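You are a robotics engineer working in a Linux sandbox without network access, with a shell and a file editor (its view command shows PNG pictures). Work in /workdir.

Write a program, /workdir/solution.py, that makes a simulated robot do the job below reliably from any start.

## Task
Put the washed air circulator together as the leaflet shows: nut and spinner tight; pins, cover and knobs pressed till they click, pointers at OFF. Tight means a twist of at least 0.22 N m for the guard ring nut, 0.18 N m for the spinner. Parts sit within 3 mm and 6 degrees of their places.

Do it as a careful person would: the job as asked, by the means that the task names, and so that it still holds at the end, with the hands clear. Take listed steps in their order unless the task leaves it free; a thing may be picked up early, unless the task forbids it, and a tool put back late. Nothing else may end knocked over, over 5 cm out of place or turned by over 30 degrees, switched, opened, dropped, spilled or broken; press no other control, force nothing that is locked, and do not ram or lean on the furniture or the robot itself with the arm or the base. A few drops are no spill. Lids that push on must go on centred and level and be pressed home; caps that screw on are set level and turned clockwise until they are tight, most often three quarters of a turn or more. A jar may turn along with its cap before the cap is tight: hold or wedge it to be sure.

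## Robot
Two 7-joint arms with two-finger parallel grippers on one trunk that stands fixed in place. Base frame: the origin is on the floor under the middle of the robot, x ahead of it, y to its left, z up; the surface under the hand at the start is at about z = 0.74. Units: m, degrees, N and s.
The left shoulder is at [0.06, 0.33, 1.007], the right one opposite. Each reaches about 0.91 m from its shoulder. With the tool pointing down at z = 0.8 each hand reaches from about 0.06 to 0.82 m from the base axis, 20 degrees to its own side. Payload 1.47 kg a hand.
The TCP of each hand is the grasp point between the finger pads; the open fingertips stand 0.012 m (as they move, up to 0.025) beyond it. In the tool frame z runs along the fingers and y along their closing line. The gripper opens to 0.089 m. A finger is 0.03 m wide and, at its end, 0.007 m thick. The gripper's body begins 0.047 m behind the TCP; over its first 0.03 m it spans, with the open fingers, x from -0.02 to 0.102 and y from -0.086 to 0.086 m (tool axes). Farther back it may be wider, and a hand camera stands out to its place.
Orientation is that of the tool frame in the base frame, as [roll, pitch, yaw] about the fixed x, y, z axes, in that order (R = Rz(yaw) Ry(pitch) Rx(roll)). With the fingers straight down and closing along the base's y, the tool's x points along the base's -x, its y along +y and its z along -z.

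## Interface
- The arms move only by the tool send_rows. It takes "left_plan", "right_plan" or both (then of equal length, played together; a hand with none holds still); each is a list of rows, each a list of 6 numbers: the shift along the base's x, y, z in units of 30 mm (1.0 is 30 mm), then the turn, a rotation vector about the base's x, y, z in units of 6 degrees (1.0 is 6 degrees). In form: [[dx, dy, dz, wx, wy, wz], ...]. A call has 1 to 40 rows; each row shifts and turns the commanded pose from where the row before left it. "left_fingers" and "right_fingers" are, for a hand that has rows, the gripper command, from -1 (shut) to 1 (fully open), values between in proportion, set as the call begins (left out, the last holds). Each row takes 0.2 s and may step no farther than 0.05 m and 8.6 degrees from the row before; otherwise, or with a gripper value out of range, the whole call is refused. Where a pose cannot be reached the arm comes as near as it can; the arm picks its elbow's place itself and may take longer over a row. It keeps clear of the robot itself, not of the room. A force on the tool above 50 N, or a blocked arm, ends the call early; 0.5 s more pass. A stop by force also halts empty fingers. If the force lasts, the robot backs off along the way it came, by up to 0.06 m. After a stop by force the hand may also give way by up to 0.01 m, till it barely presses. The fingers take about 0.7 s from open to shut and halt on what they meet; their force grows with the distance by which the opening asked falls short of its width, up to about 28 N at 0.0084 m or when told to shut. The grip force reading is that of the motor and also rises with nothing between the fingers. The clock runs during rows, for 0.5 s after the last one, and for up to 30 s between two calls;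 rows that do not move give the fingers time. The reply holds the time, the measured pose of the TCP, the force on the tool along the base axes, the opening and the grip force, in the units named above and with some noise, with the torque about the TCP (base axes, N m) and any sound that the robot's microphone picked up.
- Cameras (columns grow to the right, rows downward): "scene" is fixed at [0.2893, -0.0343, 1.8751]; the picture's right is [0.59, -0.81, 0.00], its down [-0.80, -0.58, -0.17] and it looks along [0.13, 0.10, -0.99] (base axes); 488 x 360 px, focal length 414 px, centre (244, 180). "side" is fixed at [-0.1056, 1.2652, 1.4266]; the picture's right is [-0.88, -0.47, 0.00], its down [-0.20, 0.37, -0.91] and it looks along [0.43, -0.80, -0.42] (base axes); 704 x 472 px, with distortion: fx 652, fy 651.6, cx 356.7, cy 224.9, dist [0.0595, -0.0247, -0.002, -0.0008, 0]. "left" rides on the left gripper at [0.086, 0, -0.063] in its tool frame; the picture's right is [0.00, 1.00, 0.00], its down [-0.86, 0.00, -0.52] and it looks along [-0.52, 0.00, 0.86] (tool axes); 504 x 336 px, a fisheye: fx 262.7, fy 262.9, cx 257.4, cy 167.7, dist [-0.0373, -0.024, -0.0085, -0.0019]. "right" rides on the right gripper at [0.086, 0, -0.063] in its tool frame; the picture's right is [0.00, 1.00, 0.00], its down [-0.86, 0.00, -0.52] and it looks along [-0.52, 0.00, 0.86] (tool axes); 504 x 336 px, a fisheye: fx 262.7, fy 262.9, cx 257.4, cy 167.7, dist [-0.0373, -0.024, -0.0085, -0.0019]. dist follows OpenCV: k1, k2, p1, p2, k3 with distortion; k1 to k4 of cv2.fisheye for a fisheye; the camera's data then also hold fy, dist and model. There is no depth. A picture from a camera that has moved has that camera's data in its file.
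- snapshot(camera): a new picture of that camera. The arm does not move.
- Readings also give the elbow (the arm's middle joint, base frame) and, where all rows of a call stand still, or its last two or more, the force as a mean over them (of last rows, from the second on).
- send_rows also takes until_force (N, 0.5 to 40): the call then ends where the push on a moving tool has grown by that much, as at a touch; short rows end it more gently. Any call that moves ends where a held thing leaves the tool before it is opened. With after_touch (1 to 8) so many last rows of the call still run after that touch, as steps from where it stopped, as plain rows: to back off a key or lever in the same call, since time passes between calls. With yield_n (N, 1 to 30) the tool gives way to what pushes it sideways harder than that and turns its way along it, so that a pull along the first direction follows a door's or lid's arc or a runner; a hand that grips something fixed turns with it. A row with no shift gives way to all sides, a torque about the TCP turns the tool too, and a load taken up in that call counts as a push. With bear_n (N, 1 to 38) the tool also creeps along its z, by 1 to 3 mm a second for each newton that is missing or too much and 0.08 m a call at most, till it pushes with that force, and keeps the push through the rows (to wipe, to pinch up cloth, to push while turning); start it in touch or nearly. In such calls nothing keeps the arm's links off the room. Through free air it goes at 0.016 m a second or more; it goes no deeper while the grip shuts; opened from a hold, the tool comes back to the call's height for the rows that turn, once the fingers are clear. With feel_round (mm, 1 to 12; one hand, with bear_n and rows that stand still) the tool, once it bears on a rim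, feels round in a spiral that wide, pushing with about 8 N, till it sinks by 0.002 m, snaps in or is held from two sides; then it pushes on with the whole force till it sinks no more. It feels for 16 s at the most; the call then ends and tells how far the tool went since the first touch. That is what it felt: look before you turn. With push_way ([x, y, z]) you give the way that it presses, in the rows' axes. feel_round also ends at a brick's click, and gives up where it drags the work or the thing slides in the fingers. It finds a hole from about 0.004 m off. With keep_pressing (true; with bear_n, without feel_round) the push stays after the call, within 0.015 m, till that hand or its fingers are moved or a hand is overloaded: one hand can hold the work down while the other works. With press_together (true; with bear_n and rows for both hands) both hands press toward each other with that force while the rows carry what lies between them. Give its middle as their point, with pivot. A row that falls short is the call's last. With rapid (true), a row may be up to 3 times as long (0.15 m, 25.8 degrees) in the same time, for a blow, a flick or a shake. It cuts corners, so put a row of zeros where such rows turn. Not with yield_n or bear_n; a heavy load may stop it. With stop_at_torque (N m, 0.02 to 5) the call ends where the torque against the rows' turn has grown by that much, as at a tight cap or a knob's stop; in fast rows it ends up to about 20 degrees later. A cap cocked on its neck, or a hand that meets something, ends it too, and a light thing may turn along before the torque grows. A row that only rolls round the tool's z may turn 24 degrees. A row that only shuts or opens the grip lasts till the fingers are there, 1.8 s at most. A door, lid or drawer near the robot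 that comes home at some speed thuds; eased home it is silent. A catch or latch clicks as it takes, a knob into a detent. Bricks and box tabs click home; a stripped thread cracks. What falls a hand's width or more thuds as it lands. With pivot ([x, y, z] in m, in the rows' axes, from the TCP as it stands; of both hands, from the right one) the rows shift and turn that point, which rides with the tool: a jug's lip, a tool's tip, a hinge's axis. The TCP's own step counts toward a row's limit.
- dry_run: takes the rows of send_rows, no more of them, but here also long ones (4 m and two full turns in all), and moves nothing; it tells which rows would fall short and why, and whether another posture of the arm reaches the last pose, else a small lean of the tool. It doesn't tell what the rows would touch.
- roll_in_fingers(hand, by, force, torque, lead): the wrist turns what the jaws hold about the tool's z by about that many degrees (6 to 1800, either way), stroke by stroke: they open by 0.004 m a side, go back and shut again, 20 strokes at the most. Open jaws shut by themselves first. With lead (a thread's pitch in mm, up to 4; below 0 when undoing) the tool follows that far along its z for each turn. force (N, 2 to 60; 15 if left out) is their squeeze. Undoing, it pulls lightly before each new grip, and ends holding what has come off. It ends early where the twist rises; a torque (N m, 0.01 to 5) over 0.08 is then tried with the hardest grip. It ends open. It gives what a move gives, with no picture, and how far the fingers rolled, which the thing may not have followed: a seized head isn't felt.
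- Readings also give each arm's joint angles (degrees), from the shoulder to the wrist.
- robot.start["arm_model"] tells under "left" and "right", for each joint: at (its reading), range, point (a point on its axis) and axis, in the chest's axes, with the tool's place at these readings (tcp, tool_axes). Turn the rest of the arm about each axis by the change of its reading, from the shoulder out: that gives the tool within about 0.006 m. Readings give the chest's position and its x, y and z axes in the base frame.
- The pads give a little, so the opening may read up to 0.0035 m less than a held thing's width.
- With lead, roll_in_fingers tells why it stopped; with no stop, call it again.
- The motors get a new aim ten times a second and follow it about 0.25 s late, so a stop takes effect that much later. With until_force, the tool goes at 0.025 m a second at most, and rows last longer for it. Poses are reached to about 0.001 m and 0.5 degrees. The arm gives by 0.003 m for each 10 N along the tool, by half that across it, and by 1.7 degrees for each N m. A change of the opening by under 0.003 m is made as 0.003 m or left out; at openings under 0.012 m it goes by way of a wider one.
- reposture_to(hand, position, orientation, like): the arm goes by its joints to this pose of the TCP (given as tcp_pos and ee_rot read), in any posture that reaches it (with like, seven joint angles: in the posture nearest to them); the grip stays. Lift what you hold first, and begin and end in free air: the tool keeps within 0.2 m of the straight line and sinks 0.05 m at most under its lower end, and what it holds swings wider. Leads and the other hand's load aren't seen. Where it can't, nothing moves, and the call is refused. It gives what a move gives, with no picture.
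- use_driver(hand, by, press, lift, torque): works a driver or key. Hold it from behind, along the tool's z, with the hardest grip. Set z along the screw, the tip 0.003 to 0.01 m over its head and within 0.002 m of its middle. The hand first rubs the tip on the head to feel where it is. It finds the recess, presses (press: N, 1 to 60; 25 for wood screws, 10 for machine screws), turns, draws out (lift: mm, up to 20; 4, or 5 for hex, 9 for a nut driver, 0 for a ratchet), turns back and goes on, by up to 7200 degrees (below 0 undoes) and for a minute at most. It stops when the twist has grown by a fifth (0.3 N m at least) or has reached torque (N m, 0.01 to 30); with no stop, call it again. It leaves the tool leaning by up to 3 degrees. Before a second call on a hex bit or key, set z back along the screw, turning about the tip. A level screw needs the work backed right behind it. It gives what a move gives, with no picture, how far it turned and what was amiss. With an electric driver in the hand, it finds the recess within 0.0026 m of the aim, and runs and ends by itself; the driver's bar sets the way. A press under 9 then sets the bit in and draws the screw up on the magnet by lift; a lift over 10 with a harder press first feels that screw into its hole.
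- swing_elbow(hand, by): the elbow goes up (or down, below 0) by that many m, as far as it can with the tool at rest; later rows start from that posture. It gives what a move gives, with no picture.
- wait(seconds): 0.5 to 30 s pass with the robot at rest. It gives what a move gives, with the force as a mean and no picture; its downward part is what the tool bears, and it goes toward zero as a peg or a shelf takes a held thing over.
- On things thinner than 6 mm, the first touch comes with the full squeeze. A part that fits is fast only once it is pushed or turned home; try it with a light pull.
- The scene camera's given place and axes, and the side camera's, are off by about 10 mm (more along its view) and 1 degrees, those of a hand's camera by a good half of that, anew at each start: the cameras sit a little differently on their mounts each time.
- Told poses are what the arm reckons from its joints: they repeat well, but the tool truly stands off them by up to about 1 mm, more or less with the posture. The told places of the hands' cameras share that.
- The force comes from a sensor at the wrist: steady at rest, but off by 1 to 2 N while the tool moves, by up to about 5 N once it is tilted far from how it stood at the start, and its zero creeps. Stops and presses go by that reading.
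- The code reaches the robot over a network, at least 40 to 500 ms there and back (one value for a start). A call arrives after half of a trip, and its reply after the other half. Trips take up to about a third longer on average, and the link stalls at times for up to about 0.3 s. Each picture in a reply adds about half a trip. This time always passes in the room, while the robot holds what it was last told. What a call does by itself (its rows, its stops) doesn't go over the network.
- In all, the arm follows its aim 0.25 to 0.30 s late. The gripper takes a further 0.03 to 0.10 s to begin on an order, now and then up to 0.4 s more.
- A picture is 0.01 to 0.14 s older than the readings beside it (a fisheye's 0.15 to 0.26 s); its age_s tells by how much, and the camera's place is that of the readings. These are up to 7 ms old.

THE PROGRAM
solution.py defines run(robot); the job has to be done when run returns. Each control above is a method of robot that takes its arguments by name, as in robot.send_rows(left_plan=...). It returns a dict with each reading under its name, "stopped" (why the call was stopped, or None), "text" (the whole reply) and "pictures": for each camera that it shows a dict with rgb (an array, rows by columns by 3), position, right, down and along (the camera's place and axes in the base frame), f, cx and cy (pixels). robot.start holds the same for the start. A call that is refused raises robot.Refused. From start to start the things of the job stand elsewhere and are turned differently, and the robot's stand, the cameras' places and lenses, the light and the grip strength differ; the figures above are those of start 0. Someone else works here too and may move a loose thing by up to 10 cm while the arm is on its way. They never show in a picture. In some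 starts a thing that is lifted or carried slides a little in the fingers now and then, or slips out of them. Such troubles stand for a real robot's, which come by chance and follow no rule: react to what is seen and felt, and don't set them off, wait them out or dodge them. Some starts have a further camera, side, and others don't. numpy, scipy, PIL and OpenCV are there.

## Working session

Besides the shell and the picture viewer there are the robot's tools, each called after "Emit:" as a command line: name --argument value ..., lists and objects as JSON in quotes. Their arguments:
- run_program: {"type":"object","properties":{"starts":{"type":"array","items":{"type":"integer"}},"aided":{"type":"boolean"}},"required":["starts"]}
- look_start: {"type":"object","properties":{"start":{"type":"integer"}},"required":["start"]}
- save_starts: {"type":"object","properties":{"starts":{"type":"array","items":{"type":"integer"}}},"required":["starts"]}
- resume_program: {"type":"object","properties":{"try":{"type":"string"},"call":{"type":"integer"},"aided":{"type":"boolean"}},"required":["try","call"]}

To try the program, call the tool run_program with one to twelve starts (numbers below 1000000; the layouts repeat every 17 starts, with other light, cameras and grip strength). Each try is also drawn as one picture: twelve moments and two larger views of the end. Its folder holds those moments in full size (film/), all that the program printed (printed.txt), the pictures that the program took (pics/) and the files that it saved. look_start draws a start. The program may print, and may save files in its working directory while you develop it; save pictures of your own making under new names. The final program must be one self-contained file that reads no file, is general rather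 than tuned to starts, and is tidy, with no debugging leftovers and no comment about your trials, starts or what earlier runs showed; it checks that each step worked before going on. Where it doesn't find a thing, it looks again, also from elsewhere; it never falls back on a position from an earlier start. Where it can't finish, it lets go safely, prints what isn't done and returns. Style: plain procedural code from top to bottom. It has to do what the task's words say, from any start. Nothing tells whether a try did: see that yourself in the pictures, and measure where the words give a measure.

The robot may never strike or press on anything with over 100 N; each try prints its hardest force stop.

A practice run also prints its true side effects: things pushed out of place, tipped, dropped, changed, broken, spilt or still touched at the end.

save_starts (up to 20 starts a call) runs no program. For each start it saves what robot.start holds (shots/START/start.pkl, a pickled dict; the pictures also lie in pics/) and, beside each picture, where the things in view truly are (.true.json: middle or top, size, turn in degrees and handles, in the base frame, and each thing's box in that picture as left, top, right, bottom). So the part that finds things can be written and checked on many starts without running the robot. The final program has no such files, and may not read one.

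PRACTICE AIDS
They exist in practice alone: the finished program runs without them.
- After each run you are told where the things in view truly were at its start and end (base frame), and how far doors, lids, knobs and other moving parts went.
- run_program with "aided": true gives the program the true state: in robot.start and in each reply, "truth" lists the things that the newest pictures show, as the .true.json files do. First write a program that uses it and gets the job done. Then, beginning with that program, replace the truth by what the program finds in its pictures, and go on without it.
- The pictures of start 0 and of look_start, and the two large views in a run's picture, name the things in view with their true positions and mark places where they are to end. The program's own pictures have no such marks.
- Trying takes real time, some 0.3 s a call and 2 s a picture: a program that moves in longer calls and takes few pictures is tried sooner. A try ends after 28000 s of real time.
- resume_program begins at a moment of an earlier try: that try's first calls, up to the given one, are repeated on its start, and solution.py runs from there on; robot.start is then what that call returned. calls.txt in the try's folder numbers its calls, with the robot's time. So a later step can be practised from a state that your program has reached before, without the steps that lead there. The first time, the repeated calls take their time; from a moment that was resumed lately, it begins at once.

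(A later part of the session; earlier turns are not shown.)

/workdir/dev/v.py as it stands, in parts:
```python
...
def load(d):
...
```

```bash
cd /workdir; cat src/c_room.py src/d_move.py src/e_see.py src/f_fit.py
```

```text
# ---------------------------------------------------------------- what is in the way

# Upright stacks of (radius, top) that enclose each part.
BULK = {'knob': [(0.0135, 0.017)], 'nut': [(0.025, 0.014)], 'spinner': [(0.015, 0.018)], 'cover': [(0.021, 0.018)],
        'pin': [(0.007, 0.027)], 'socket': [(0.011, 0.016)], 'impeller': [(0.019, 0.026), (0.076, 0.024)],
        'rear guard': [(0.125, 0.041)], 'front guard': [(0.108, 0.011), (0.085, 0.028), (0.068, 0.039), (0.045, 0.042), (0.021, 0.054)],
        'body': [(0.058, 0.101), (0.016, 0.118), (0.005, 0.161)]}


def clearance(points, skip=()):
    """Distance of points from the things on the table, the leaflet and the wall."""
    local = apply(inverse(where['body']), points)
    gaps = [0.82 * (0.135 - local[..., 0]) + 0.57 * local[..., 2], local[..., 1] + 0.60]
    for name, frame in where.items():
        if name in skip:
            continue
        local = apply(inverse(frame), points)
        radius = length(local[..., :2])
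        gaps += [np.maximum(radius - r, local[..., 2] - top) for r, top in BULK[kind(name)]]
    return np.min(gaps, 0)


# ---------------------------------------------------------------- moving

def note(reply):
    link['reply'] = reply
    return reply


def reading(hand, what):
    return np.array(link['reply'][f'{hand}_{what}'], float)


def tool(hand):
    """The measured tool frame."""
    turn = Rotation.from_euler('xyz', reading(hand, 'ee_rot'), degrees=True).as_rotvec()
    return nudge(np.r_[reading(hand, 'tcp_pos'), turn])


def follow(hand, frames, **options):
    """Sends the hand through the frames, a row each. Returns why it was stopped, if it was."""
    for first in range(0, len(frames), 40):
        rows = []
        for frame in frames[first:first + 40]:
            turn = Rotation.from_matrix(frame[:3, :3] @ aim[hand][:3, :3].T).as_rotvec(degrees=True)
            rows.append(np.r_[(frame - aim[hand])[:3, 3] / 0.03, turn / 6].tolist())
            aim[hand] = frame
        reply = note(link['robot'].send_rows(**{hand + '_plan': rows}, **options))
        if reply['stopped'] or any('out of reach' in key for key in reply):
            aim[hand] = tool(hand)
            return reply['stopped'] or 'out of reach'
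    return None


def glide(hand, goal, step=0.02, turn=6, rest=0, **options):
    """Moves the tool to a frame in a straight line."""
    start = aim[hand]
    shift = (goal - start)[:3, 3]
    rotation = Rotation.from_matrix(goal[:3, :3] @ start[:3, :3].T).as_rotvec()
    count = int(max(length(shift) / step, np.degrees(length(rotation)) / turn)) + 1
    frames = []
    for share in np.arange(1, count + 1) / count:
        frames.append(nudge(np.r_[start[:3, 3] + share * shift, share * rotation]))
        frames[-1][:3, :3] = frames[-1][:3, :3] @ start[:3, :3]
    return follow(hand, frames + [goal] * rest, **options)


def fingers(hand, opening):
    follow(hand, [aim[hand]], **{hand + '_fingers': float(np.clip(2 * opening / WIDE - 1, -1, 1))})
    return float(reading(hand, 'opening'))


def route(hand, start, goal, height):
    """Poses from start to goal: up, across at no less than the height, and down."""
    ends = np.array([start, goal])
    ends[:, 3] = wrap(ends[:, 3] - bearing(hand, ends))
    corners = ends[[0, 0, 1, 1]]
    corners[1:3, 2] = np.maximum(corners[1:3, 2], height)
    legs = []
    for a, b in zip(corners, corners[1:]):
        swing = wrap(bearing(hand, b) - bearing(hand, a))
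        count = max(length((b - a)[:3]) / 0.03, np.hypot(b[3] - a[3] + swing, b[4] - a[4]) / 7)
        if count > 0.01:
            legs += [np.linspace(a, b, int(count) + 2)[1:], [b]]
    poses = np.vstack(legs + [corners[3:]])
    poses[:, 3] += bearing(hand, poses)
    return drawn_in(hand, poses)


def travel(hand, goal):
    """Takes the hand and its load to a pose, as low as clears everything on the way."""
    start, goal = tool_pose(aim[hand]), np.array(goal, float)
    points = hand_points(float(reading(hand, 'opening')), 0.015)
    for height in np.arange(min(start[2], goal[2]), 1.15, 0.015):
        frames = tool_frame(route(hand, start, goal, height))
        gaps = clearance(apply(np.vstack([aim[hand][None], frames]), points)).min(-1)
        if gaps.min() >= min(0.025, gaps[0] - 0.002, gaps[-1] - 0.002):
            break
    return follow(hand, frames)


def viewpoint(hand, point, distance, side, lean):
    """The pose from which the hand's camera has the point in the middle of its picture."""
    offset = apply(tool_frame([0, 0, 0, side, lean]), apply(CAMERA, distance * UP))
    return np.r_[point - offset, side, lean]


# ---------------------------------------------------------------- cameras

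def view_of(hand, picture):
    turn = Rotation.from_matrix(np.stack([picture['right'], picture['down'], picture['along']], 1))
    rgb = picture['rgb'].astype(np.float32)
    lit = rgb[rgb.min(-1) > 40]
    rgb /= np.median(lit / lit.mean(-1, keepdims=True), 0)
    told = nudge(np.r_[picture['position'], turn.as_rotvec()])
    return dict(picture, rgb=rgb, hand=hand, told=told, tool=told @ inverse(CAMERA), opening=float(reading(hand, 'opening')))


def snap(hand):
    return view_of(hand, link['robot'].snapshot(camera=hand)['pictures'][hand])


def eye(view):
    return view['told'] @ nudge(mount[view['hand']])


def project(view, points):
    """Fisheye pixels of points that are given in the camera's frame."""
    radius = length(points[..., :2]) + 1e-12
    angle = np.minimum(np.arctan2(radius, points[..., 2]), 1.25)
    bent = angle * np.polyval(np.r_[view['dist'][::-1], 1], angle ** 2)
    return points[..., :2] * (bent / radius)[..., None] * [view['f'], view['fy']] + [view['cx'], view['cy']]


def in_sight(view, points):
    """Which points lie in the picture and not behind the gripper."""
    pixels = project(view, apply(inverse(eye(view)), points))
    seen = (pixels > 5).all(-1) & (pixels < np.array(view['rgb'].shape[1::-1]) - 6).all(-1)
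    seen &= length(pixels - [view['cx'], view['cy']]) < 0.92 * view['f']
    origin = (inverse(view['tool']) @ eye(view))[:3, 3]
    rays = apply(inverse(view['tool']), points) - origin + 1e-9
    tip, half = fingertip(view['opening']), view['opening'] / 2
    boxes = [((-0.016, half - 0.0008, -0.1), (0.016, half + 0.008, tip + 0.001)),
             ((-0.016, half, -0.1), (0.016, half + 0.016, tip - 0.006)),
             ((-0.018, half - 0.006, -0.1), (0.018, half + 0.03, tip - 0.034)),
             ((-0.03, 0, -0.1), (0.03, 0.08, -0.04))]
    for box in boxes:
        for mirror in ([1, 1, 1], [1, -1, 1]):
            ends = (np.multiply(box, mirror) - origin) / rays[..., None, :]
            seen &= ends.min(-2).max(-1) > np.minimum(ends.max(-2).min(-1), 1)
    return seen


def sample(view, pixels):
    pixels = pixels.astype(np.float32)
    return cv2.remap(view['rgb'], pixels[..., 0], pixels[..., 1], cv2.INTER_CUBIC)


def colours(view, points):
    return sample(view, project(view, apply(inverse(eye(view)), points)))


# ---------------------------------------------------------------- shapes and how they are fitted to pictures

# Weights on red, green and blue that tell a part from what lies round it.
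LIGHT, DARK, BLUE, ORANGE, RED = (0.33, 0.33, 0.33), (-0.33, -0.33, -0.33), (-1, 0, 1), (1, 0, -1), (1, -0.5, -0.5)
LUGS = [0.098 * toward(a)[:2] for a in (180, -60, 60)]
STEMS = [(-0.105, 0.045), (-0.105, -0.045)]
PEG = (-0.0315, 0)
SOCKETS = [(-0.12, -0.02), (-0.12, -0.065), (-0.12, -0.11)]
AXIS = (0, 0)

# Cylinders (tint, middle, radius, bottom, top) show their outline and hide what is behind them.
POSTS = {
    'body': [(DARK, AXIS, 0.0155, 0.100, 0.118), (None, AXIS, 0.040, 0.05, 0.100), (None, AXIS, 0.005, 0.1, 0.161),
             (RED, PEG, 0.0017, 0.100, 0.107), (None, (0, 0.047), 0.015, 0.026, 0.09), (None, (0, -0.047), 0.015, 0.026, 0.09)],
    'knob': [(BLUE, AXIS, 0.0133, 0, 0.0165)],
    'nut': [(DARK, AXIS, 0.0240, 0, 0.014)],
    'spinner': [(ORANGE, AXIS, 0.0147, 0, 0.018)],
    'cover': [(BLUE, AXIS, 0.021, 0.007, 0.015), (BLUE, AXIS, 0.014, 0, 0.007)],
    'pin': [(ORANGE, AXIS, 0.007, 0.013, 0.027), (ORANGE, AXIS, 0.00275, 0, 0.013)],
}
# Circles (tint inside, middle, radius, height, half): half is 1 for the near, -1 for the far one, 0 for both.
RINGS = {
    'body': [(LIGHT, AXIS, 0.040, 0.100, -1)],
    'nut': [(LIGHT, AXIS, 0.0155, 0.014, 1)],
    'impeller': [(DARK, AXIS, 0.004, 0.026, 0), (LIGHT, AXIS, 0.019, 0.026, 0)],
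    'rear guard': [(BLUE, AXIS, 0.040, 0.003, 0), (ORANGE, AXIS, 0.0166, 0.003, 1), (ORANGE, AXIS, 0.0166, 0, -1), (RED, PEG, 0.0053, 0.003, 0),
                   (BLUE, AXIS, 0.0895, 0.041, -1), (ORANGE, AXIS, 0.0825, 0.041, 1)] + [(DARK, lug, 0.003, 0.041, 0) for lug in LUGS],
    'front guard': [(LIGHT, AXIS, 0.021, 0.054, 0), (DARK, AXIS, 0.0145, 0.054, 0), (LIGHT, AXIS, 0.0895, 0.005, 1)]
    + [(DARK, lug, 0.003, 0.010, 0) for lug in LUGS] + [(LIGHT, lug, 0.009, 0.010, -1) for lug in LUGS],
    'tray': [(LIGHT, at, 0.011, 0.020, 0) for at in SOCKETS] + [(DARK, at, 0.0034, 0.020, 0) for at in SOCKETS],
}
# Rounded boxes (tint, middle, half sizes, corner radius, height, half).
PLATES = {'body': [(LIGHT, (-0.025, 0), (0.114, 0.084), 0.029, 0.025, -1)],
          'tray': [(LIGHT, AXIS, (0.155, 0.165), 0.015, 0.011, -1)]}


def crosses(points, origin, post, reach):
    """Whether rays from the origin through the points meet a cylinder within `reach` times their length."""
    _, middle, radius, bottom, top = post
    rays, start = points - origin + 1e-9, origin[:2] - middle
    ends = (np.array([bottom + 2e-4, top - 2e-4]) - origin[2]) / rays[:, 2:]
    first, last = ends.min(1), np.minimum(ends.max(1), reach)
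    nearest = np.clip(-(rays[:, :2] @ start) / (rays[:, :2] ** 2).sum(1), first, last)
    return (first < last) & (length(start + nearest[:, None] * rays[:, :2]) < radius - 2e-4)


def edges(shape, origin):
    """The edge points of a shape that show from the origin, with their tangents, outward normals and tints."""
    found = []

    def rim(tint, middle, radius, height, half, sizes=(0, 0)):
        normals = toward(np.linspace(0, 360, int(16 + radius * 700), endpoint=False) + 3)
        points = np.r_[middle, height] + radius * normals + np.sign(normals) * np.r_[sizes, 0]
        for axis in np.flatnonzero(sizes):
            for normal in (np.eye(3)[axis], -np.eye(3)[axis]):
                run = np.linspace(-1, 1, 14)[:, None] * np.eye(3)[1 - axis] * sizes[1 - axis]
                points = np.r_[points, np.r_[middle, height] + normal * (sizes[axis] + radius) + run]
                normals = np.r_[normals, normal + 0 * run]
        keep = half * ((origin - points) * normals).sum(1) >= 0
        found.append((points[keep], np.cross(UP, normals[keep]), normals[keep], tint))

    for ring in RINGS.get(shape, []):
        rim(*ring)
    for tint, middle, sizes, radius, height, half in PLATES.get(shape, []):
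        rim(tint, middle, radius, height, half, np.subtract(sizes, radius))
    posts = POSTS.get(shape, [])
    for tint, middle, radius, bottom, top in (post for post in posts if post[0]):
        rim(tint, middle, radius, top, np.sign(top - origin[2]))
        rim(tint, middle, radius, bottom, np.sign(origin[2] - bottom))
        spread = np.degrees(np.arccos(min(radius / length(origin[:2] - middle), 1)))
        normals = toward(heading(origin[:2] - middle) + np.repeat([-spread, spread], 5))
        heights = np.tile(np.linspace(bottom, top, 7)[1:-1], 2)
        found.append((np.r_[middle, 0] + radius * normals + heights[:, None] * UP, UP + 0 * normals, normals, tint))
    points, tangents, normals = (np.vstack([edge[i] for edge in found]) for i in range(3))
    tints = np.vstack([np.tile(edge[3], (len(edge[0]), 1)) for edge in found])
    keep = np.ones(len(points), bool)
    for post in posts:
        keep &= ~crosses(points, origin, post, 1 if shape in RINGS else 9)
    return points[keep], tangents[keep], normals[keep], tints[keep]


def match(view, name, frame, window):
    """Looks across each edge point for the picture's edge: points, their edges' pixels and normals, and how many were sought."""
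    to_camera = inverse(eye(view)) @ frame
    points, tangents, normals, tints = edges(kind(name), inverse(to_camera)[:3, 3])
    pixels, ahead, outside = (project(view, apply(to_camera, points + 1e-4 * way)) for way in (0, tangents, normals))
    along = (ahead - pixels) / (length(ahead - pixels)[:, None] + 1e-12)
    across = along[:, ::-1] * [1, -1]
    across *= np.sign(((outside - pixels) * across).sum(1))[:, None]
    steps = np.arange(-window - 1, window + 1.1, 0.5)
    lines = pixels[:, None] + steps[:, None] * across[:, None]
    profile = sum((sample(view, lines + k * along[:, None]) * tints[:, None]).sum(-1) for k in (-1, 0, 1)) / 3
    fall = profile[:, :-2] - profile[:, 2:]
    peak = np.argmax(fall[:, 1:-1] * np.exp(-0.5 * (steps[2:-2] / window) ** 2), 1)
    before, top, after = (fall[np.arange(len(peak)), peak + k] for k in range(3))
    offset = steps[peak + 2] + 0.5 * np.clip(0.5 * (before - after) / np.minimum(before - 2 * top + after, -1e-6), -1, 1)
    seen = in_sight(view, apply(frame, points))
    good = seen & (top > 3)
    return points[good], (pixels + offset[:, None] * across)[good], across[good], seen.sum()


FLAT, SLIDE = (0.02, 0.02, 0, 0, 0, 0.2), (0.02, 0.02, 0, 0, 0, 0)


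def fit(name, frame, views, play=SLIDE, windows=(8, 5, 3, 2), calibrate=False):
    """Moves a thing's frame, within its play along and about its own axes, onto its edges in the views.

    With calibrate, the camera's mount is fitted too. Returns the frame and the share of its edges that agree.
    """
    hand = views[0]['hand']
    play = np.r_[play, np.array([0.01] * 3 + [0.02] * 3) * calibrate]
    values = np.r_[np.zeros(6), mount[hand]]
    free = play > 0

    def misfit(chosen):
        values[free] = chosen
        gaps = []
        for view, (points, pixels, across, _) in zip(views, matches):
            to_camera = inverse(view['told'] @ nudge(values[6:])) @ frame @ nudge(values[:6])
            gaps.append(((project(view, apply(to_camera, points)) - pixels) * across).sum(1))
        return np.concatenate(gaps + [chosen / play[free]])

    for window in windows:
        matches = [match(view, name, frame @ nudge(values[:6]), window) for view in views]
        result = least_squares(misfit, values[free], loss='cauchy', f_scale=max(0.35, window / 6), x_scale=play[free], max_nfev=10)
        gaps = misfit(result.x)[:-free.sum()]
        mount[hand] = values[6:].copy()
    return frame @ nudge(values[:6]), (abs(gaps) < 0.8).sum() / max(sum(found[3] for found in matches), 12)
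```

```bash
cd /workdir; cat dev/v.py dev/t1.py dev/lay.py dev/sim1.py dev/t_collect.py; cat dev/res.sh; cat dev/show.py
```

```text
import sys,pickle,glob,types,time,json,os
import numpy as np,cv2
src=''.join(open(f).read() for f in sorted(glob.glob('/workdir/src/[a-z]_*.py')))
s=types.ModuleType('s'); exec(compile(src,'/tmp/all.py','exec'),s.__dict__); open('/tmp/all.py','w').write(src)
np.set_printoptions(precision=2,suppress=True,linewidth=200)
def load(d):
    P=pickle.load(open(d+'/snaps.pkl','rb')); S=int(d.rstrip('/').split('start')[-1])
    st=pickle.load(open(f'/workdir/shots/{S%17}/start.pkl','rb')); s.link['robot']=types.SimpleNamespace(start=st)
    V={}
    for n,p in P.items():
        h=p.get('hand','right'); s.note(p['read']); V[n]=s.view_of(h,p); V[n]['raw']=p['rgb']
    for h in s.HANDS: s.mount[h]=np.zeros(6)
    s.where.clear()
    return V
def overlay(v,name,frame,size=420,window=2,pad=8):
    pts,pix,ac,n=s.match(v,name,frame,window)
    tc=s.inverse(s.eye(v))@frame
    allp=s.edges(s.kind(name),s.inverse(tc)[:3,3])[0]; allp=allp[s.in_sight(v,s.apply(frame,allp))]
    if len(allp)<2: return np.zeros((size,size,3),np.uint8)
    U=s.project(v,s.apply(tc,allp)); u=s.project(v,s.apply(tc,pts))
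    lo,hi=U.min(0)-pad,U.max(0)+pad; k=min(size/(hi-lo).max(),9); lo=(lo+hi)/2-size/k/2
    im=cv2.warpAffine(v['rgb'],np.array([[k,0,-lo[0]*k],[0,k,-lo[1]*k]]),(size,size),flags=cv2.INTER_CUBIC)
    im=np.clip(im*min(2.0,235/max(np.percentile(im,99),1)),0,255).astype(np.uint8)
    for a in U: cv2.circle(im,tuple(np.round((a-lo)*k).astype(int)),1,(255,0,255),-1)
    for a,b in zip(u,pix): cv2.circle(im,tuple(np.round((a-lo)*k).astype(int)),1,(255,0,0) if np.linalg.norm(a-b)>0.8 else (0,255,0),-1)
    return np.ascontiguousarray(im[::-1,::-1])
def label(im,t): cv2.putText(im,str(t),(4,im.shape[0]-6),0,0.5,(255,255,0),1); return im
def sheet(ims,f='/tmp/a.png',w=4):
    ims=list(ims)
    while len(ims)%w: ims.append(np.zeros_like(ims[0]))
    cv2.imwrite(f,np.vstack([np.hstack(ims[i:i+w]) for i in range(0,len(ims),w)])[...,::-1])
def xyw(F): return np.r_[F[:3,3]*1000,s.heading(F[:3,0])]
from v import *
from lay import L
ims=[]
for S in (0,3,9,14):
    V=load(f'/workdir/runs/017_start{S}'); b=np.array(L[S]['fan body'][0]['centre'][:2])+[.025,0]
    for H in 'LR':
        vs=[V[f'{H}cal{i}'] for i in range(6)]; t=time.time()
        F,q=s.fit('body',s.upright(*(b+[0.006,-0.005]),0.74,3),vs,s.FLAT,(20,14,9,6,4,3,2,2),True)
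        print(S,H,xyw(F)-np.r_[b*1000,740,0],round(q,2),s.mount[vs[0]['hand']]*1000,round(time.time()-t,2))
        print('      ',*[(xyw(s.fit('body',F,[v],s.FLAT,(2,2))[0])-xyw(F))[[0,1,3]] for v in vs])
        if S==14: ims+=[overlay(v,'body',F,500) for v in vs[::2]]
sheet(ims,w=3)
import json,glob,numpy as np,pickle
L={}
for i in range(17):
    T={}
    for f in glob.glob(f'/workdir/shots/{i}/pics/*.true.json'):
        t=json.load(open(f))['things']
        for n in set(q['name'] for q in t):
            qs=[q for q in t if q['name']==n]
            if len(qs)>len(T.get(n,[])): T[n]=qs
    L[i]=T
if __name__=='__main__':
  for i,T in L.items():
    b=np.array(T['fan body'][0]['centre'][:2])+[.025,0]
    s=pickle.load(open(f'/workdir/shots/{i}/start.pkl','rb'))
    f=lambda n:' '.join('(%d,%d'%tuple(np.round((np.array(q['centre'][:2])-b)*1000))+(f" y{q['yaw']:.0f} t{q['tilt']}" if n in('locking pin',) else f" y{q['yaw']:.0f}" if n in ('control knob','rear guard','front guard') else '')+')' for q in T.get(n,[]))
    print(i,b,T['fan body'][0]['yaw'],'L',s['left_tcp_pos'],'R',s['right_tcp_pos'])
    print('   rear',f('rear guard'),'imp',f('fan impeller'),'front',f('front guard'),'nut',f('guard ring nut'),'spin',f('spinner'),'cov',f('centre cover'),'tray',f('guard tray'),f('blade tray'),f('fan leaflet'))
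    print('   knob',f('control knob'),'pins',f('locking pin'))
import pickle,numpy as np,types,sys
sys.path.insert(0,'/workdir')
import solution as s
from scipy.spatial.transform import Rotation
def chain(hand,q):
    st=s.link['robot'].start; m=st['arm_model'][hand]; F=s.upright(*st['chest position']); P=[];A=[]
    for i in range(7):
        a=np.array(m['axis'][i]); a/=np.linalg.norm(a); p=np.array(m['point'][i])
        P.append(s.apply(F,p)); A.append(F[:3,:3]@a)
        F=F@s.upright(*p)@s.nudge(np.r_[0,0,0,a*np.radians(q[i]-m['at'][i])])@s.upright(*-p)
    T=s.upright(*m['tcp']); T[:3,:3]=np.array(m['tool_axes']).T
    return F@T,np.array(P),np.array(A)
def track(hand,q,frames,W=np.ones(7),sub=3):
    q=np.array(q,float)
    for G in frames:
        for k in range(sub):
            T,P,A=chain(hand,q); J=np.c_[np.cross(A,T[:3,3]-P),A].T
            e=np.r_[(G-T)[:3,3],Rotation.from_matrix(G[:3,:3]@T[:3,:3].T).as_rotvec()]/(sub-k)
            q+=np.degrees(W*(np.linalg.pinv(J*W)@e))
    return q
for S in (0,3,14):
    st=pickle.load(open(f'/workdir/shots/{S}/start.pkl','rb')); s.link['robot']=types.SimpleNamespace(start=st)
    P=pickle.load(open(f'/workdir/runs/017_start{S}/snaps.pkl','rb')); ns=list(P)
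    for a,b in zip(ns,ns[1:]):
        h=P[a]['hand']
        if h!=P[b]['hand'] or b[1:] in('survey','survey0','pins0','tart_right','ark'): continue
        s.note(P[a]['read']); A=s.tool_pose(s.tool(h)); qa=s.reading(h,'joint angles')
        s.note(P[b]['read']); B=s.tool_pose(s.tool(h)); qb=s.reading(h,'joint angles')
        fr=s.tool_frame(s.route(h,A,B,min(A[2],B[2])))
        q=track(h,qa,fr); print(S,a,b,'q3 %.0f -> %.0f  sim %.0f'%(qa[2],qb[2],q[2]),np.round(q-qb).tolist())
import pickle,time
OUT={}
def snap(h,name):
    r=link['robot'].snapshot(camera=h); p=r['pictures'][h]; p['read']={k:v for k,v in link['reply'].items() if k!='pictures'}; p['truth']=r.get('truth'); p['hand']=h; OUT[name]=p
    for t in r['truth']: TR.setdefault(t['name'],{})[tuple(np.round(np.array(t['centre'][:2])/0.02))]=t
    rr=link['reply']; s,tw,ro=posture(h,tool(h))
    print(name,rr['time_s'],np.round(tool_pose(tool(h)),3).tolist(),rr[h+'_joint angles'],rr[h+'_elbow'],'model %.3f %.0f %.0f'%(s,tw,ro),rr['stopped'] or '',[k for k in rr if 'leant' in k or 'reach' in k])
    pickle.dump(OUT,open('snaps.pkl','wb'))
TR={}
def run(robot):
    link['robot']=robot; note(robot.start)
    for h in HANDS:
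        aim[h]=tool(h); p=dict(robot.start['pictures'][h]); p['read']={k:v for k,v in robot.start.items() if k!='pictures'}; p['hand']=h; OUT['start_'+h]=p
    T={t['name']:t for t in robot.start['truth']}
    b=np.array(T['fan body']['centre'][:2])+[0.025,0]
    where['body']=upright(*b,TABLE); where['rear guard']=upright(b[0],b[1]+0.347,0.744); where['front guard']=upright(b[0]+0.022,b[1]-0.343,0.744)
    def look(h,name,pt,d,rel,lean):
        g=viewpoint(h,np.array(pt),d,bearing(h,pt)+rel,lean)
        while posture(h,tool_frame(g))[0]<0.24 and lean>-20:
            lean-=5; g=viewpoint(h,np.array(pt),d,bearing(h,pt)+rel,lean)
        travel(h,g); snap(h,name)
        if any('leant' in k for k in link['reply']): raise SystemError(link['reply']['text'])
    def up(h):
        q=reading(h,'joint angles')
        if abs(q[2])>12:
            note(robot.swing_elbow(hand=h,by=0.2)); aim[h]=tool(h); print('swing',q,reading(h,'joint angles'),link['reply']['time_s'])
    h='right'; q7=reading(h,'joint angles')[6]
    s=1 if q7<0 else -1
    p0=tool_pose(aim[h])
    for k in range(1): follow(h,[tool_frame(p0-[0,0,0,s*15*i,0]) for i in range(1,7)])
    up(h); travel(h,[0.38,-0.29,1.0,90*s,10]); up(h); snap(h,'park')
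    h='left'; p0=tool_pose(aim[h]); follow(h,[tool_frame(p0+[0,0,0,15*i,0]) for i in range(1,4)]); up(h)
    B=np.r_[b-[0.02,0],0.80]
    for i,(rel,lean,d) in enumerate(((-125,0,0.24),(-65,30,0.24),(0,45,0.24),(0,5,0.24),(65,30,0.24),(125,0,0.24))):
        look(h,f'Lcal{i}',B,d,rel,lean)
    up(h)
    look(h,'Lsurvey',np.r_[b+[-0.02,0.29],0.75],0.30,0,31)
    look(h,'Limp',np.r_[b+[-0.104,0.2],0.77],0.19,0,5)
    look(h,'Lrear',np.r_[b+[0.0,0.347],0.76],0.2,60,15)
    travel(h,[0.36,0.45,1.0,20,10])
    h='right'
    for i,(rel,lean,d) in enumerate(((125,-10,0.24),(65,25,0.24),(0,45,0.24),(0,15,0.24),(-65,25,0.24),(-125,-10,0.24))):
        look(h,f'Rcal{i}',B-[0.03,0.02,0],d,rel,lean)
    up(h)
    look(h,'Rsurvey0',np.r_[b+[-0.07,-0.15],0.75],0.30,0,31)
    look(h,'Rsurvey1',np.r_[b+[-0.07,-0.35],0.75],0.30,0,31)
    F=np.r_[b+[0.022,-0.343],0.77]
    for i,(rel,lean,d) in enumerate(((-125,0,0.22),(-65,25,0.22),(0,10,0.22),(65,25,0.22),(125,0,0.22))):
        look(h,f'Rfront{i}',F,d,rel,lean)
    up(h)
    look(h,'Rpins0',np.r_[b+[-0.14,-0.32],0.75],0.17,90,10)
    look(h,'Rpins1',np.r_[b+[-0.14,-0.41],0.75],0.17,0,10)
    look(h,'Rknobs',np.r_[b+[-0.13,-0.19],0.75],0.18,0,10)
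    look(h,'Rnut',np.r_[b+[0.05,-0.17],0.75],0.18,0,20)
    up(h)
d=$(ls -d /workdir/runs/$(printf %03d $1)_* | head -1); cut -c1-${2:-240} $d/printed.txt
import sys,pickle,cv2,numpy as np
f=sys.argv[1]
if not f.endswith('.pkl'):
    import glob; f=sorted(glob.glob(f'/workdir/runs/{int(f):03d}_*/snaps.pkl'))[0]
P=pickle.load(open(f,'rb')); ns=sys.argv[2:] or list(P)
full='full' in ns; ns=[n for n in ns if n!='full'] or list(P)
def crop(n):
    im=P[n]['rgb'][::-1,::-1,::-1]
    if not full: im=cv2.resize(im[0:240,107:387],None,fx=1.7,fy=1.7,interpolation=cv2.INTER_CUBIC)
    im=np.ascontiguousarray(im); cv2.putText(im,str(n),(5,im.shape[0]-8),0,0.7,(0,255,255),2); return im
ims=[crop(n) for n in ns]
w=min(3,len(ims))
while len(ims)%w: ims.append(np.zeros_like(ims[0]))
cv2.imwrite('/tmp/a.png',np.vstack([np.hstack(ims[i:i+w]) for i in range(0,len(ims),w)]))
```

```bash
cd /workdir/dev; python lay.py; python - <<'E'
import json
print(json.dumps(json.load(open('/workdir/shots/1/pics/000_scene.true.json')))[:6000])
E
```

```text
0 [0.47 0.14] -90.0 L [0.4507, 0.1064, 1.0566] R [0.4033, -0.2269, 1.0421]
   rear (7,347 y-90) imp (-101,201) front (13,-343 y-90) nut (75,-170) spin (-7,-185) cov (-72,-170) tray (-30,-285) (-30,285) (235,-150)
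   knob (-124,-140 y-90) (-158,-249 y-136) pins (-177,-298 y59 t103) (-148,-374 y-13 t91) (-128,-416 y-55 t91)
1 [0.62 0.09] -90.0 L [0.4448, 0.126, 1.0114] R [0.3976, -0.2364, 1.0663]
   rear (-8,346 y-90) imp (-115,200) front (13,-343 y-90) nut (75,-170) spin (-13,-190) cov (-82,-148) tray (-30,-285) (-45,284) 
   knob (-182,-83 y-78) (-143,-235 y-90) pins (-150,-305 y-90 t0) (-169,-377 y-30 t91) (-119,-417 y-71 t91)
2 [0.62 0.09] -90.0 L [0.4554, 0.0827, 1.0459] R [0.4232, -0.3251, 1.0114]
   rear (7,347 y-90) imp (-101,201) front (13,-343 y-90) nut (75,-170) spin (-183,-57) cov (-72,-170) tray (-30,-285) (-30,285) 
   knob (-143,-148 y134) (-158,-239 y11) pins (-164,-289 y177 t91) (-142,-378 y-33 t91) (-109,-410 y-107 t91)
3 [0.717 0.145] -90.0 L [0.3748, 0.1139, 1.1081] R [0.4013, -0.2303, 1.0481]
   rear (10,342 y-90) imp (-98,196) front (12,-343 y-90) nut (75,-170) spin (-10,-199) cov (-65,-211) tray (-31,-285)  
   knob (-106,-143 y-59) (-168,-251 y-122) pins (-173,-304 y75 t91) (-151,-350 y-90 t0) (-171,-430 y92 t91)
4 [0.62 0.09] -90.0 L [0.3832, 0.0808, 1.1099] R [0.3884, -0.2515, 1.0597]
   rear (7,347 y-90) imp (-101,201) front (13,-343 y-90) nut (75,-170) spin (-84,-203) cov (-80,-137) tray (-30,-285)  
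   knob (-165,-140 y57) (-167,-222 y-99) pins (-116,-281 y-34 t91) (-122,-335 y-47 t91) (-94,-456 y-103 t116)
5 [0.67 0.14] -90.0 L [0.4496, 0.1119, 1.0345] R [0.4303, -0.1712, 1.0295]
   rear (7,347 y-90) imp (-101,201) front (13,-343 y-90) nut (75,-170) spin (0,-170) cov (-84,-147) tray (-30,-285)  
   knob (-143,-170 y-90) (-122,-255 y25) pins (-112,-299 y116 t91) (-147,-378 y130 t91) (-116,-433 y15 t91)
6 [0.66  0.153] -91.0 L [0.369, 0.1302, 1.1044] R [0.399, -0.2335, 1.0485]
   rear (17,334 y-90) imp (-91,188) front (9,-343 y-91) nut (73,-171) spin (14,-158) cov (-70,-192) tray (-33,-285)  
   knob (-146,-153 y-108) (-146,-234 y-91) pins (-121,-286 y144 t91) (-113,-355 y105 t91) (-129,-484 y-6 t91)
7 [0.613 0.091] -90.0 L [0.3751, 0.1133, 1.0977] R [0.3895, -0.2502, 1.0671]
   rear (14,346 y-90) imp (-94,200) front (11,-343 y-90) nut (74,-170) spin (-1,-170) cov (-90,-189) tray (-32,-284)  
   knob (-154,-152 y-163) (-144,-234 y-90) pins (-171,-314 y81 t91) (-169,-359 y106 t91) (-123,-385 y9 t91)
8 [0.47 0.14] -90.0 L [0.4407, 0.1405, 1.0482] R [0.3453, -0.1839, 1.0141]
   rear (7,347 y-90) imp (-101,201) front (13,-343 y-90) nut (75,-170) spin (-39,-198) cov (-92,-150) tray (-30,-285) (-30,285) (235,-150)
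   knob (-173,-84 y74) (-143,-235 y-90) pins (-179,-271 y-2 t105) (-124,-346 y-115 t91) (-144,-426 y6 t91)
9 [0.72 0.09] -90.0 L [0.4432, 0.1333, 1.0427] R [0.4313, -0.3334, 1.0013]
   rear (7,347 y-90) imp (-101,201) front (13,-343 y-90) nut (75,-170) spin (0,-170) cov (-68,-206) tray (-30,-285)  
   knob (-143,-170 y-90) (-143,-235 y-90) pins (-150,-305 y-90 t0) (-168,-337 y42 t91) (-192,-451 y-139 t91)
10 [0.57 0.14] -90.0 L [0.4544, 0.0877, 1.0212] R [0.4335, -0.2879, 1.026]
   rear (7,347 y-90) imp (-101,201) front (13,-343 y-90) nut (75,-170) spin (16,-213) cov (-52,-194) tray (-30,-285) (-30,285) (235,-150)
   knob (-143,-170 y-90) (-131,-256 y-148) pins (-133,-313 y-125 t91) (-119,-346 y-22 t91) (-183,-468 y-3 t91)
11 [0.67 0.09] -90.0 L [0.3723, 0.1217, 1.1026] R [0.4056, -0.2218, 1.075]
   rear (7,347 y-90) imp (-101,201) front (13,-343 y-90) nut (75,-170) spin (0,-170) cov (-70,-192) tray (-30,-285)  
   knob (-143,-170 y-90) (-137,-244 y-36) pins (-119,-285 y-159 t91) (-115,-380 y100 t91) (-162,-416 y-152 t91)
12 [0.67 0.09] -90.0 L [0.4539, 0.0904, 1.0105] R [0.4725, -0.3049, 1.0182]
   rear (7,347 y-90) imp (-101,201) front (13,-343 y-90) nut (75,-170) spin (0,-170) cov (-72,-170) tray (-30,-285) (-30,285) 
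   knob (-143,-170 y-90) (-143,-235 y-90) pins (-150,-305 y-90 t0) (-170,-345 y77 t91) (-154,-464 y165 t91)
13 [0.67 0.14] -90.0 L [0.3576, 0.16, 1.0927] R [0.4579, -0.2894, 1.0378]
   rear (7,347 y-90) imp (-101,201) front (13,-343 y-90) nut (75,-170) spin (-179,-39) cov (-72,-170) tray (-30,-285)  
   knob (-124,-195 y-4) (-143,-235 y-90) pins (-150,-305 y-90 t0) (-125,-345 y-174 t91) (-122,-409 y165 t91)
14 [0.72 0.09] -90.0 L [0.3764, 0.1077, 1.0766] R [0.4108, -0.213, 1.0857]
   rear (7,347 y-90) imp (-101,201) front (13,-343 y-90) nut (75,-170) spin (16,-182) cov (-75,-147) tray (-30,-285)  
   knob (-171,-98 y-15) (-119,-253 y35) pins (-112,-312 y-41 t91) (-116,-349 y-62 t91) (-135,-383 y112 t91)
15 [0.67 0.09] -90.0 L [0.4404, 0.141, 1.008] R [0.4716, -0.2305, 1.0121]
   rear (7,347 y-90) imp (-101,201) front (13,-343 y-90) nut (75,-170) spin (12,-193) cov (-72,-170) tray (-30,-285) (-30,285) 
   knob (-124,-176 y6) (-120,-234 y149) pins (-150,-305 y-90 t0) (-179,-356 y-3 t105) (-169,-400 y76 t91)
16 [0.711 0.145] -91.0 L [0.4321, 0.1651, 1.0616] R [0.4986, -0.2321, 1.0088]
   rear (16,342 y-90) imp (-92,196) front (9,-343 y-91) nut (73,-171) spin (-2,-170) cov (-74,-169) tray (-33,-285)  
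   knob (-138,-137 y-28) (-146,-233 y-91) pins (-133,-276 y104 t91) (-154,-348 y-91 t0) (-118,-475 y-23 t91)
{"time_s": 0.0, "things": [{"name": "fan body", "centre": [0.595, 0.09, 0.82], "size": [0.17, 0.23, 0.161], "yaw": -90.0, "tilt": 0, "foot_top_z": [0.74, 0.901], "box": [158, 148, 249, 232]}, {"name": "rear guard", "centre": [0.612, 0.436, 0.764], "size": [0.189, 0.223, 0.041], "yaw": -90.0, "tilt": 0, "foot_top_z": [0.744, 0.785], "box": [65, 238, 139, 312]}, {"name": "fan impeller", "centre": [0.505, 0.29, 0.757], "size": [0.145, 0.142, 0.026], "yaw": -90.0, "tilt": 0, "foot_top_z": [0.744, 0.77], "box": [149, 241, 200, 294]}, {"name": "front guard", "centre": [0.633, -0.253, 0.771], "size": [0.189, 0.197, 0.054], "yaw": -90.0, "tilt": 0, "foot_top_z": [0.744, 0.798], "box": [242, 67, 308, 131]}, {"name": "guard ring nut", "centre": [0.695, -0.08, 0.751], "size": [0.05, 0.05, 0.014], "yaw": -90.0, "tilt": 0, "foot_top_z": [0.744, 0.758], "box": [214, 119, 232, 137]}, {"name": "spinner", "centre": [0.607, -0.1, 0.753], "size": [0.03, 0.03, 0.018], "yaw": 174.0, "tilt": 0, "foot_top_z": [0.744, 0.762], "box": [243, 139, 254, 150]}, {"name": "centre cover", "centre": [0.538, -0.058, 0.753], "size": [0.042, 0.042, 0.018], "yaw": -173.0, "tilt": 0, "foot_top_z": [0.744, 0.762], "box": [248, 164, 262, 179]}, {"name": "locking pin", "centre": [0.47, -0.215, 0.76], "size": [0.014, 0.014, 0.027], "yaw": -90.0, "tilt": 0, "foot_top_z": [0.747, 0.774]}, {"name": "locking pin", "centre": [0.451, -0.287, 0.751], "size": [0.014, 0.014, 0.027], "yaw": -30.0, "tilt": 91, "foot_top_z": [0.744, 0.758], "box": [329, 134, 335, 144]}, {"name": "locking pin", "centre": [0.501, -0.327, 0.751], "size": [0.014, 0.014, 0.027], "yaw": -71.0, "tilt": 91, "foot_top_z": [0.744, 0.758], "box":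 [327, 113, 334, 122]}, {"name": "control knob", "centre": [0.438, 0.007, 0.748], "size": [0.027, 0.027, 0.017], "yaw": -78.0, "tilt": 0, "foot_top_z": [0.74, 0.757], "box": [258, 207, 268, 217]}, {"name": "control knob", "centre": [0.477, -0.145, 0.752], "size": [0.027, 0.027, 0.017], "yaw": -90.0, "tilt": 0, "foot_top_z": [0.744, 0.761], "box": [286, 161, 297, 171]}, {"name": "guard tray", "centre": [0.59, -0.195, 0.75], "size": [0.33, 0.31, 0.02], "yaw": -90.0, "tilt": 0, "foot_top_z": [0.74, 0.76], "box": [201, 55, 352, 202]}, {"name": "blade tray", "centre": [0.575, 0.374, 0.746], "size": [0.33, 0.31, 0.012], "yaw": -90.0, "tilt": 0, "foot_top_z": [0.74, 0.752], "box": [54, 190, 209, 352]}]}
```

```bash
cd /workdir; python dev/show.py runs/017_start3/snaps.pkl full Rsurvey0 Rsurvey1 Rpins0 Rpins1 Rknobs Rnut Lsurvey Limp Lrear
```

```text
(no output)
```

View /tmp/a.png

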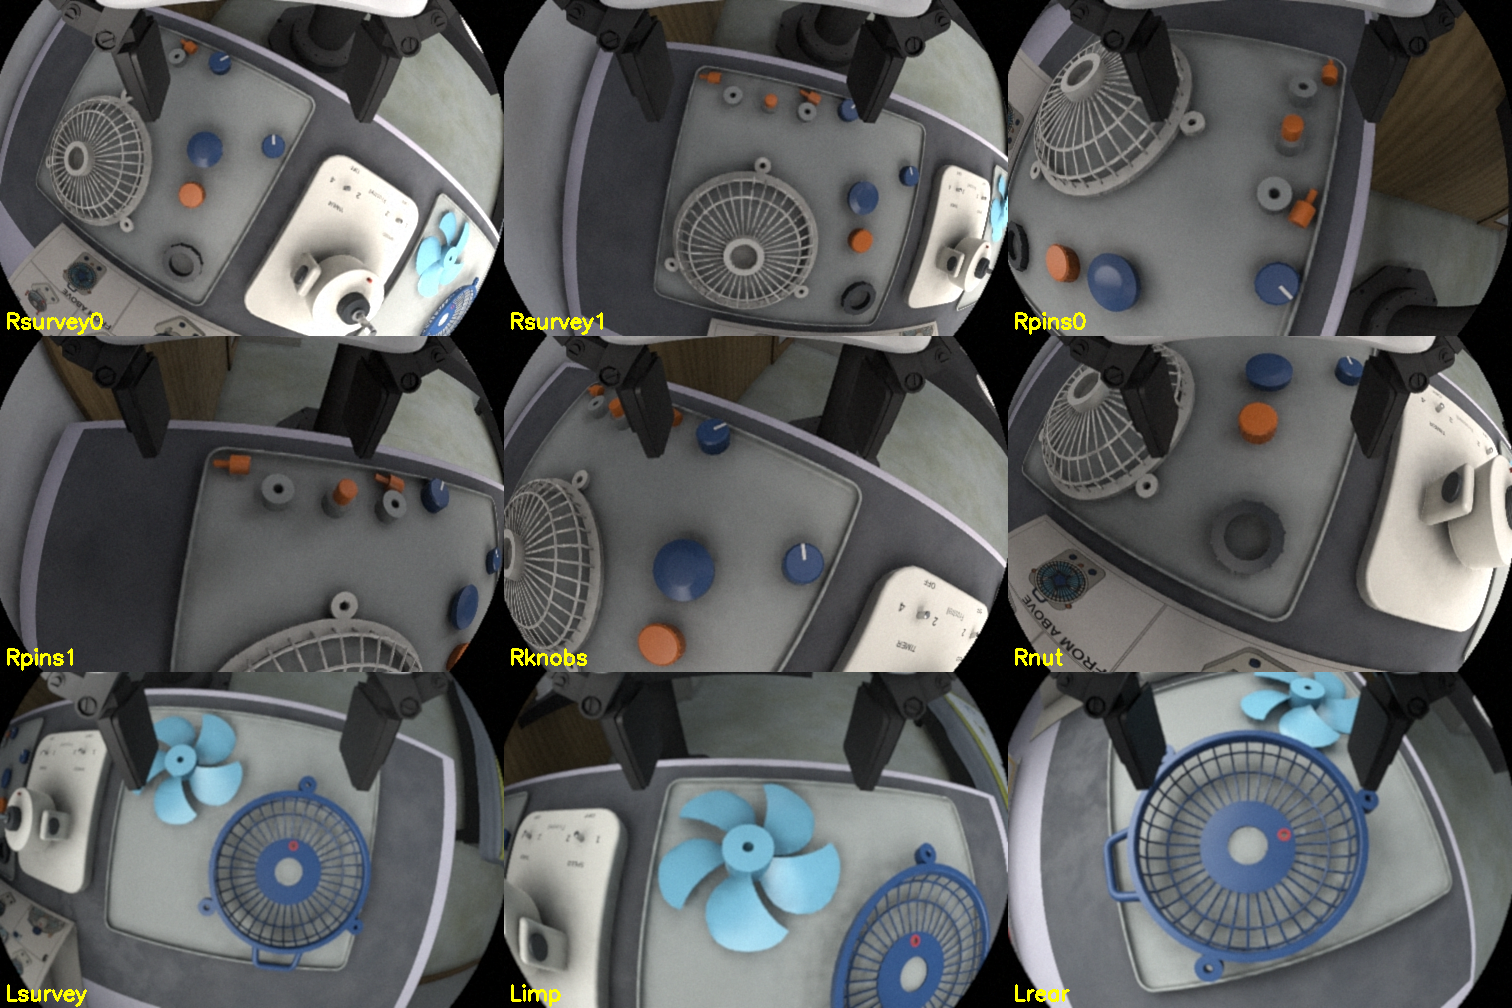

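```bash
cd /workdir; python - <<'E'
import cv2,numpy as np,pickle
ims=[]
for i in range(17):
    s=pickle.load(open(f'shots/{i}/start.pkl','rb')); im=s['pictures']['right']['rgb'][::-1,::-1,::-1]
    im=cv2.resize(im,(378,252)); cv2.putText(im,str(i),(5,245),0,0.7,(0,255,255),2); ims.append(im)
while len(ims)%4: ims.append(0*ims[0])
cv2.imwrite('/tmp/a.png',np.vstack([np.hstack(ims[i:i+4]) for i in range(0,20,4)]))
s=pickle.load(open('shots/0/start.pkl','rb')); print(s['arm_model'])
E
```

```text
{'left': {'at': [27.92, -5.8, 1.76, 108.58, 0.16, 77.21, -150.37], 'range': [[-175.0, 175.0], [-116.0, 118.0], [-175.0, 175.0], [-3.0, 181.0], [-175.0, 175.0], [-95.0, 178.0], [-175.0, 175.0]], 'point': [[0.06, 0.33, 0.0], [0.06, 0.33, 0.0], [0.0338, 0.3439, 0.2915], [0.0792, 0.318, 0.2968], [0.3843, 0.1442, 0.2966], [0.3843, 0.1442, 0.2966], [0.4504, 0.1066, 0.1996]], 'axis': [[0.0, 0.0, -1.0], [0.4682, 0.8836, 0.0], [0.0893, -0.0473, -0.9949], [0.495, 0.8689, 0.0031], [-0.8477, 0.4821, 0.2212], [0.4944, 0.8692, 0.0003], [-0.0003, -0.0002, 1.0]], 'slides': [False, False, False, False, False, False, False], 'tcp': [0.4505, 0.1067, 0.0498], 'tool_axes': [[-1.0, -0.0001, -0.0003], [-0.0001, 1.0, 0.0002], [0.0003, 0.0002, -1.0]]}, 'right': {'at': [19.98, -23.54, -2.71, 127.53, -1.1, 75.99, -162.24], 'range': [[-175.0, 175.0], [-116.0, 118.0], [-175.0, 175.0], [-3.0, 181.0], [-175.0, 175.0], [-95.0, 178.0], [-175.0, 175.0]], 'point': [[0.06, -0.33, 0.0], [0.06, -0.33, 0.0], [-0.05, -0.37, 0.2686], [-0.0039, -0.3559, 0.2896], [0.3309, -0.2503, 0.2818], [0.3309, -0.2503, 0.2818], [0.4032, -0.2271, 0.1848]], 'axis': [[0.0, 0.0, 1.0], [-0.3416, 0.9398, 0.0], [-0.3753, -0.1364, 0.9168], [-0.3004, 0.9536, 0.0189], [0.924, 0.2959, -0.2422], [-0.3049, 0.9524, 0.0003], [-0.0003, 0.0003, -1.0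]], 'slides': [False, False, False, False, False, False, False], 'tcp': [0.4032, -0.227, 0.035], 'tool_axes': [[-1.0, 0.0001, 0.0003], [0.0001, 1.0, 0.0003], [-0.0003, 0.0003, -1.0]]}}
```

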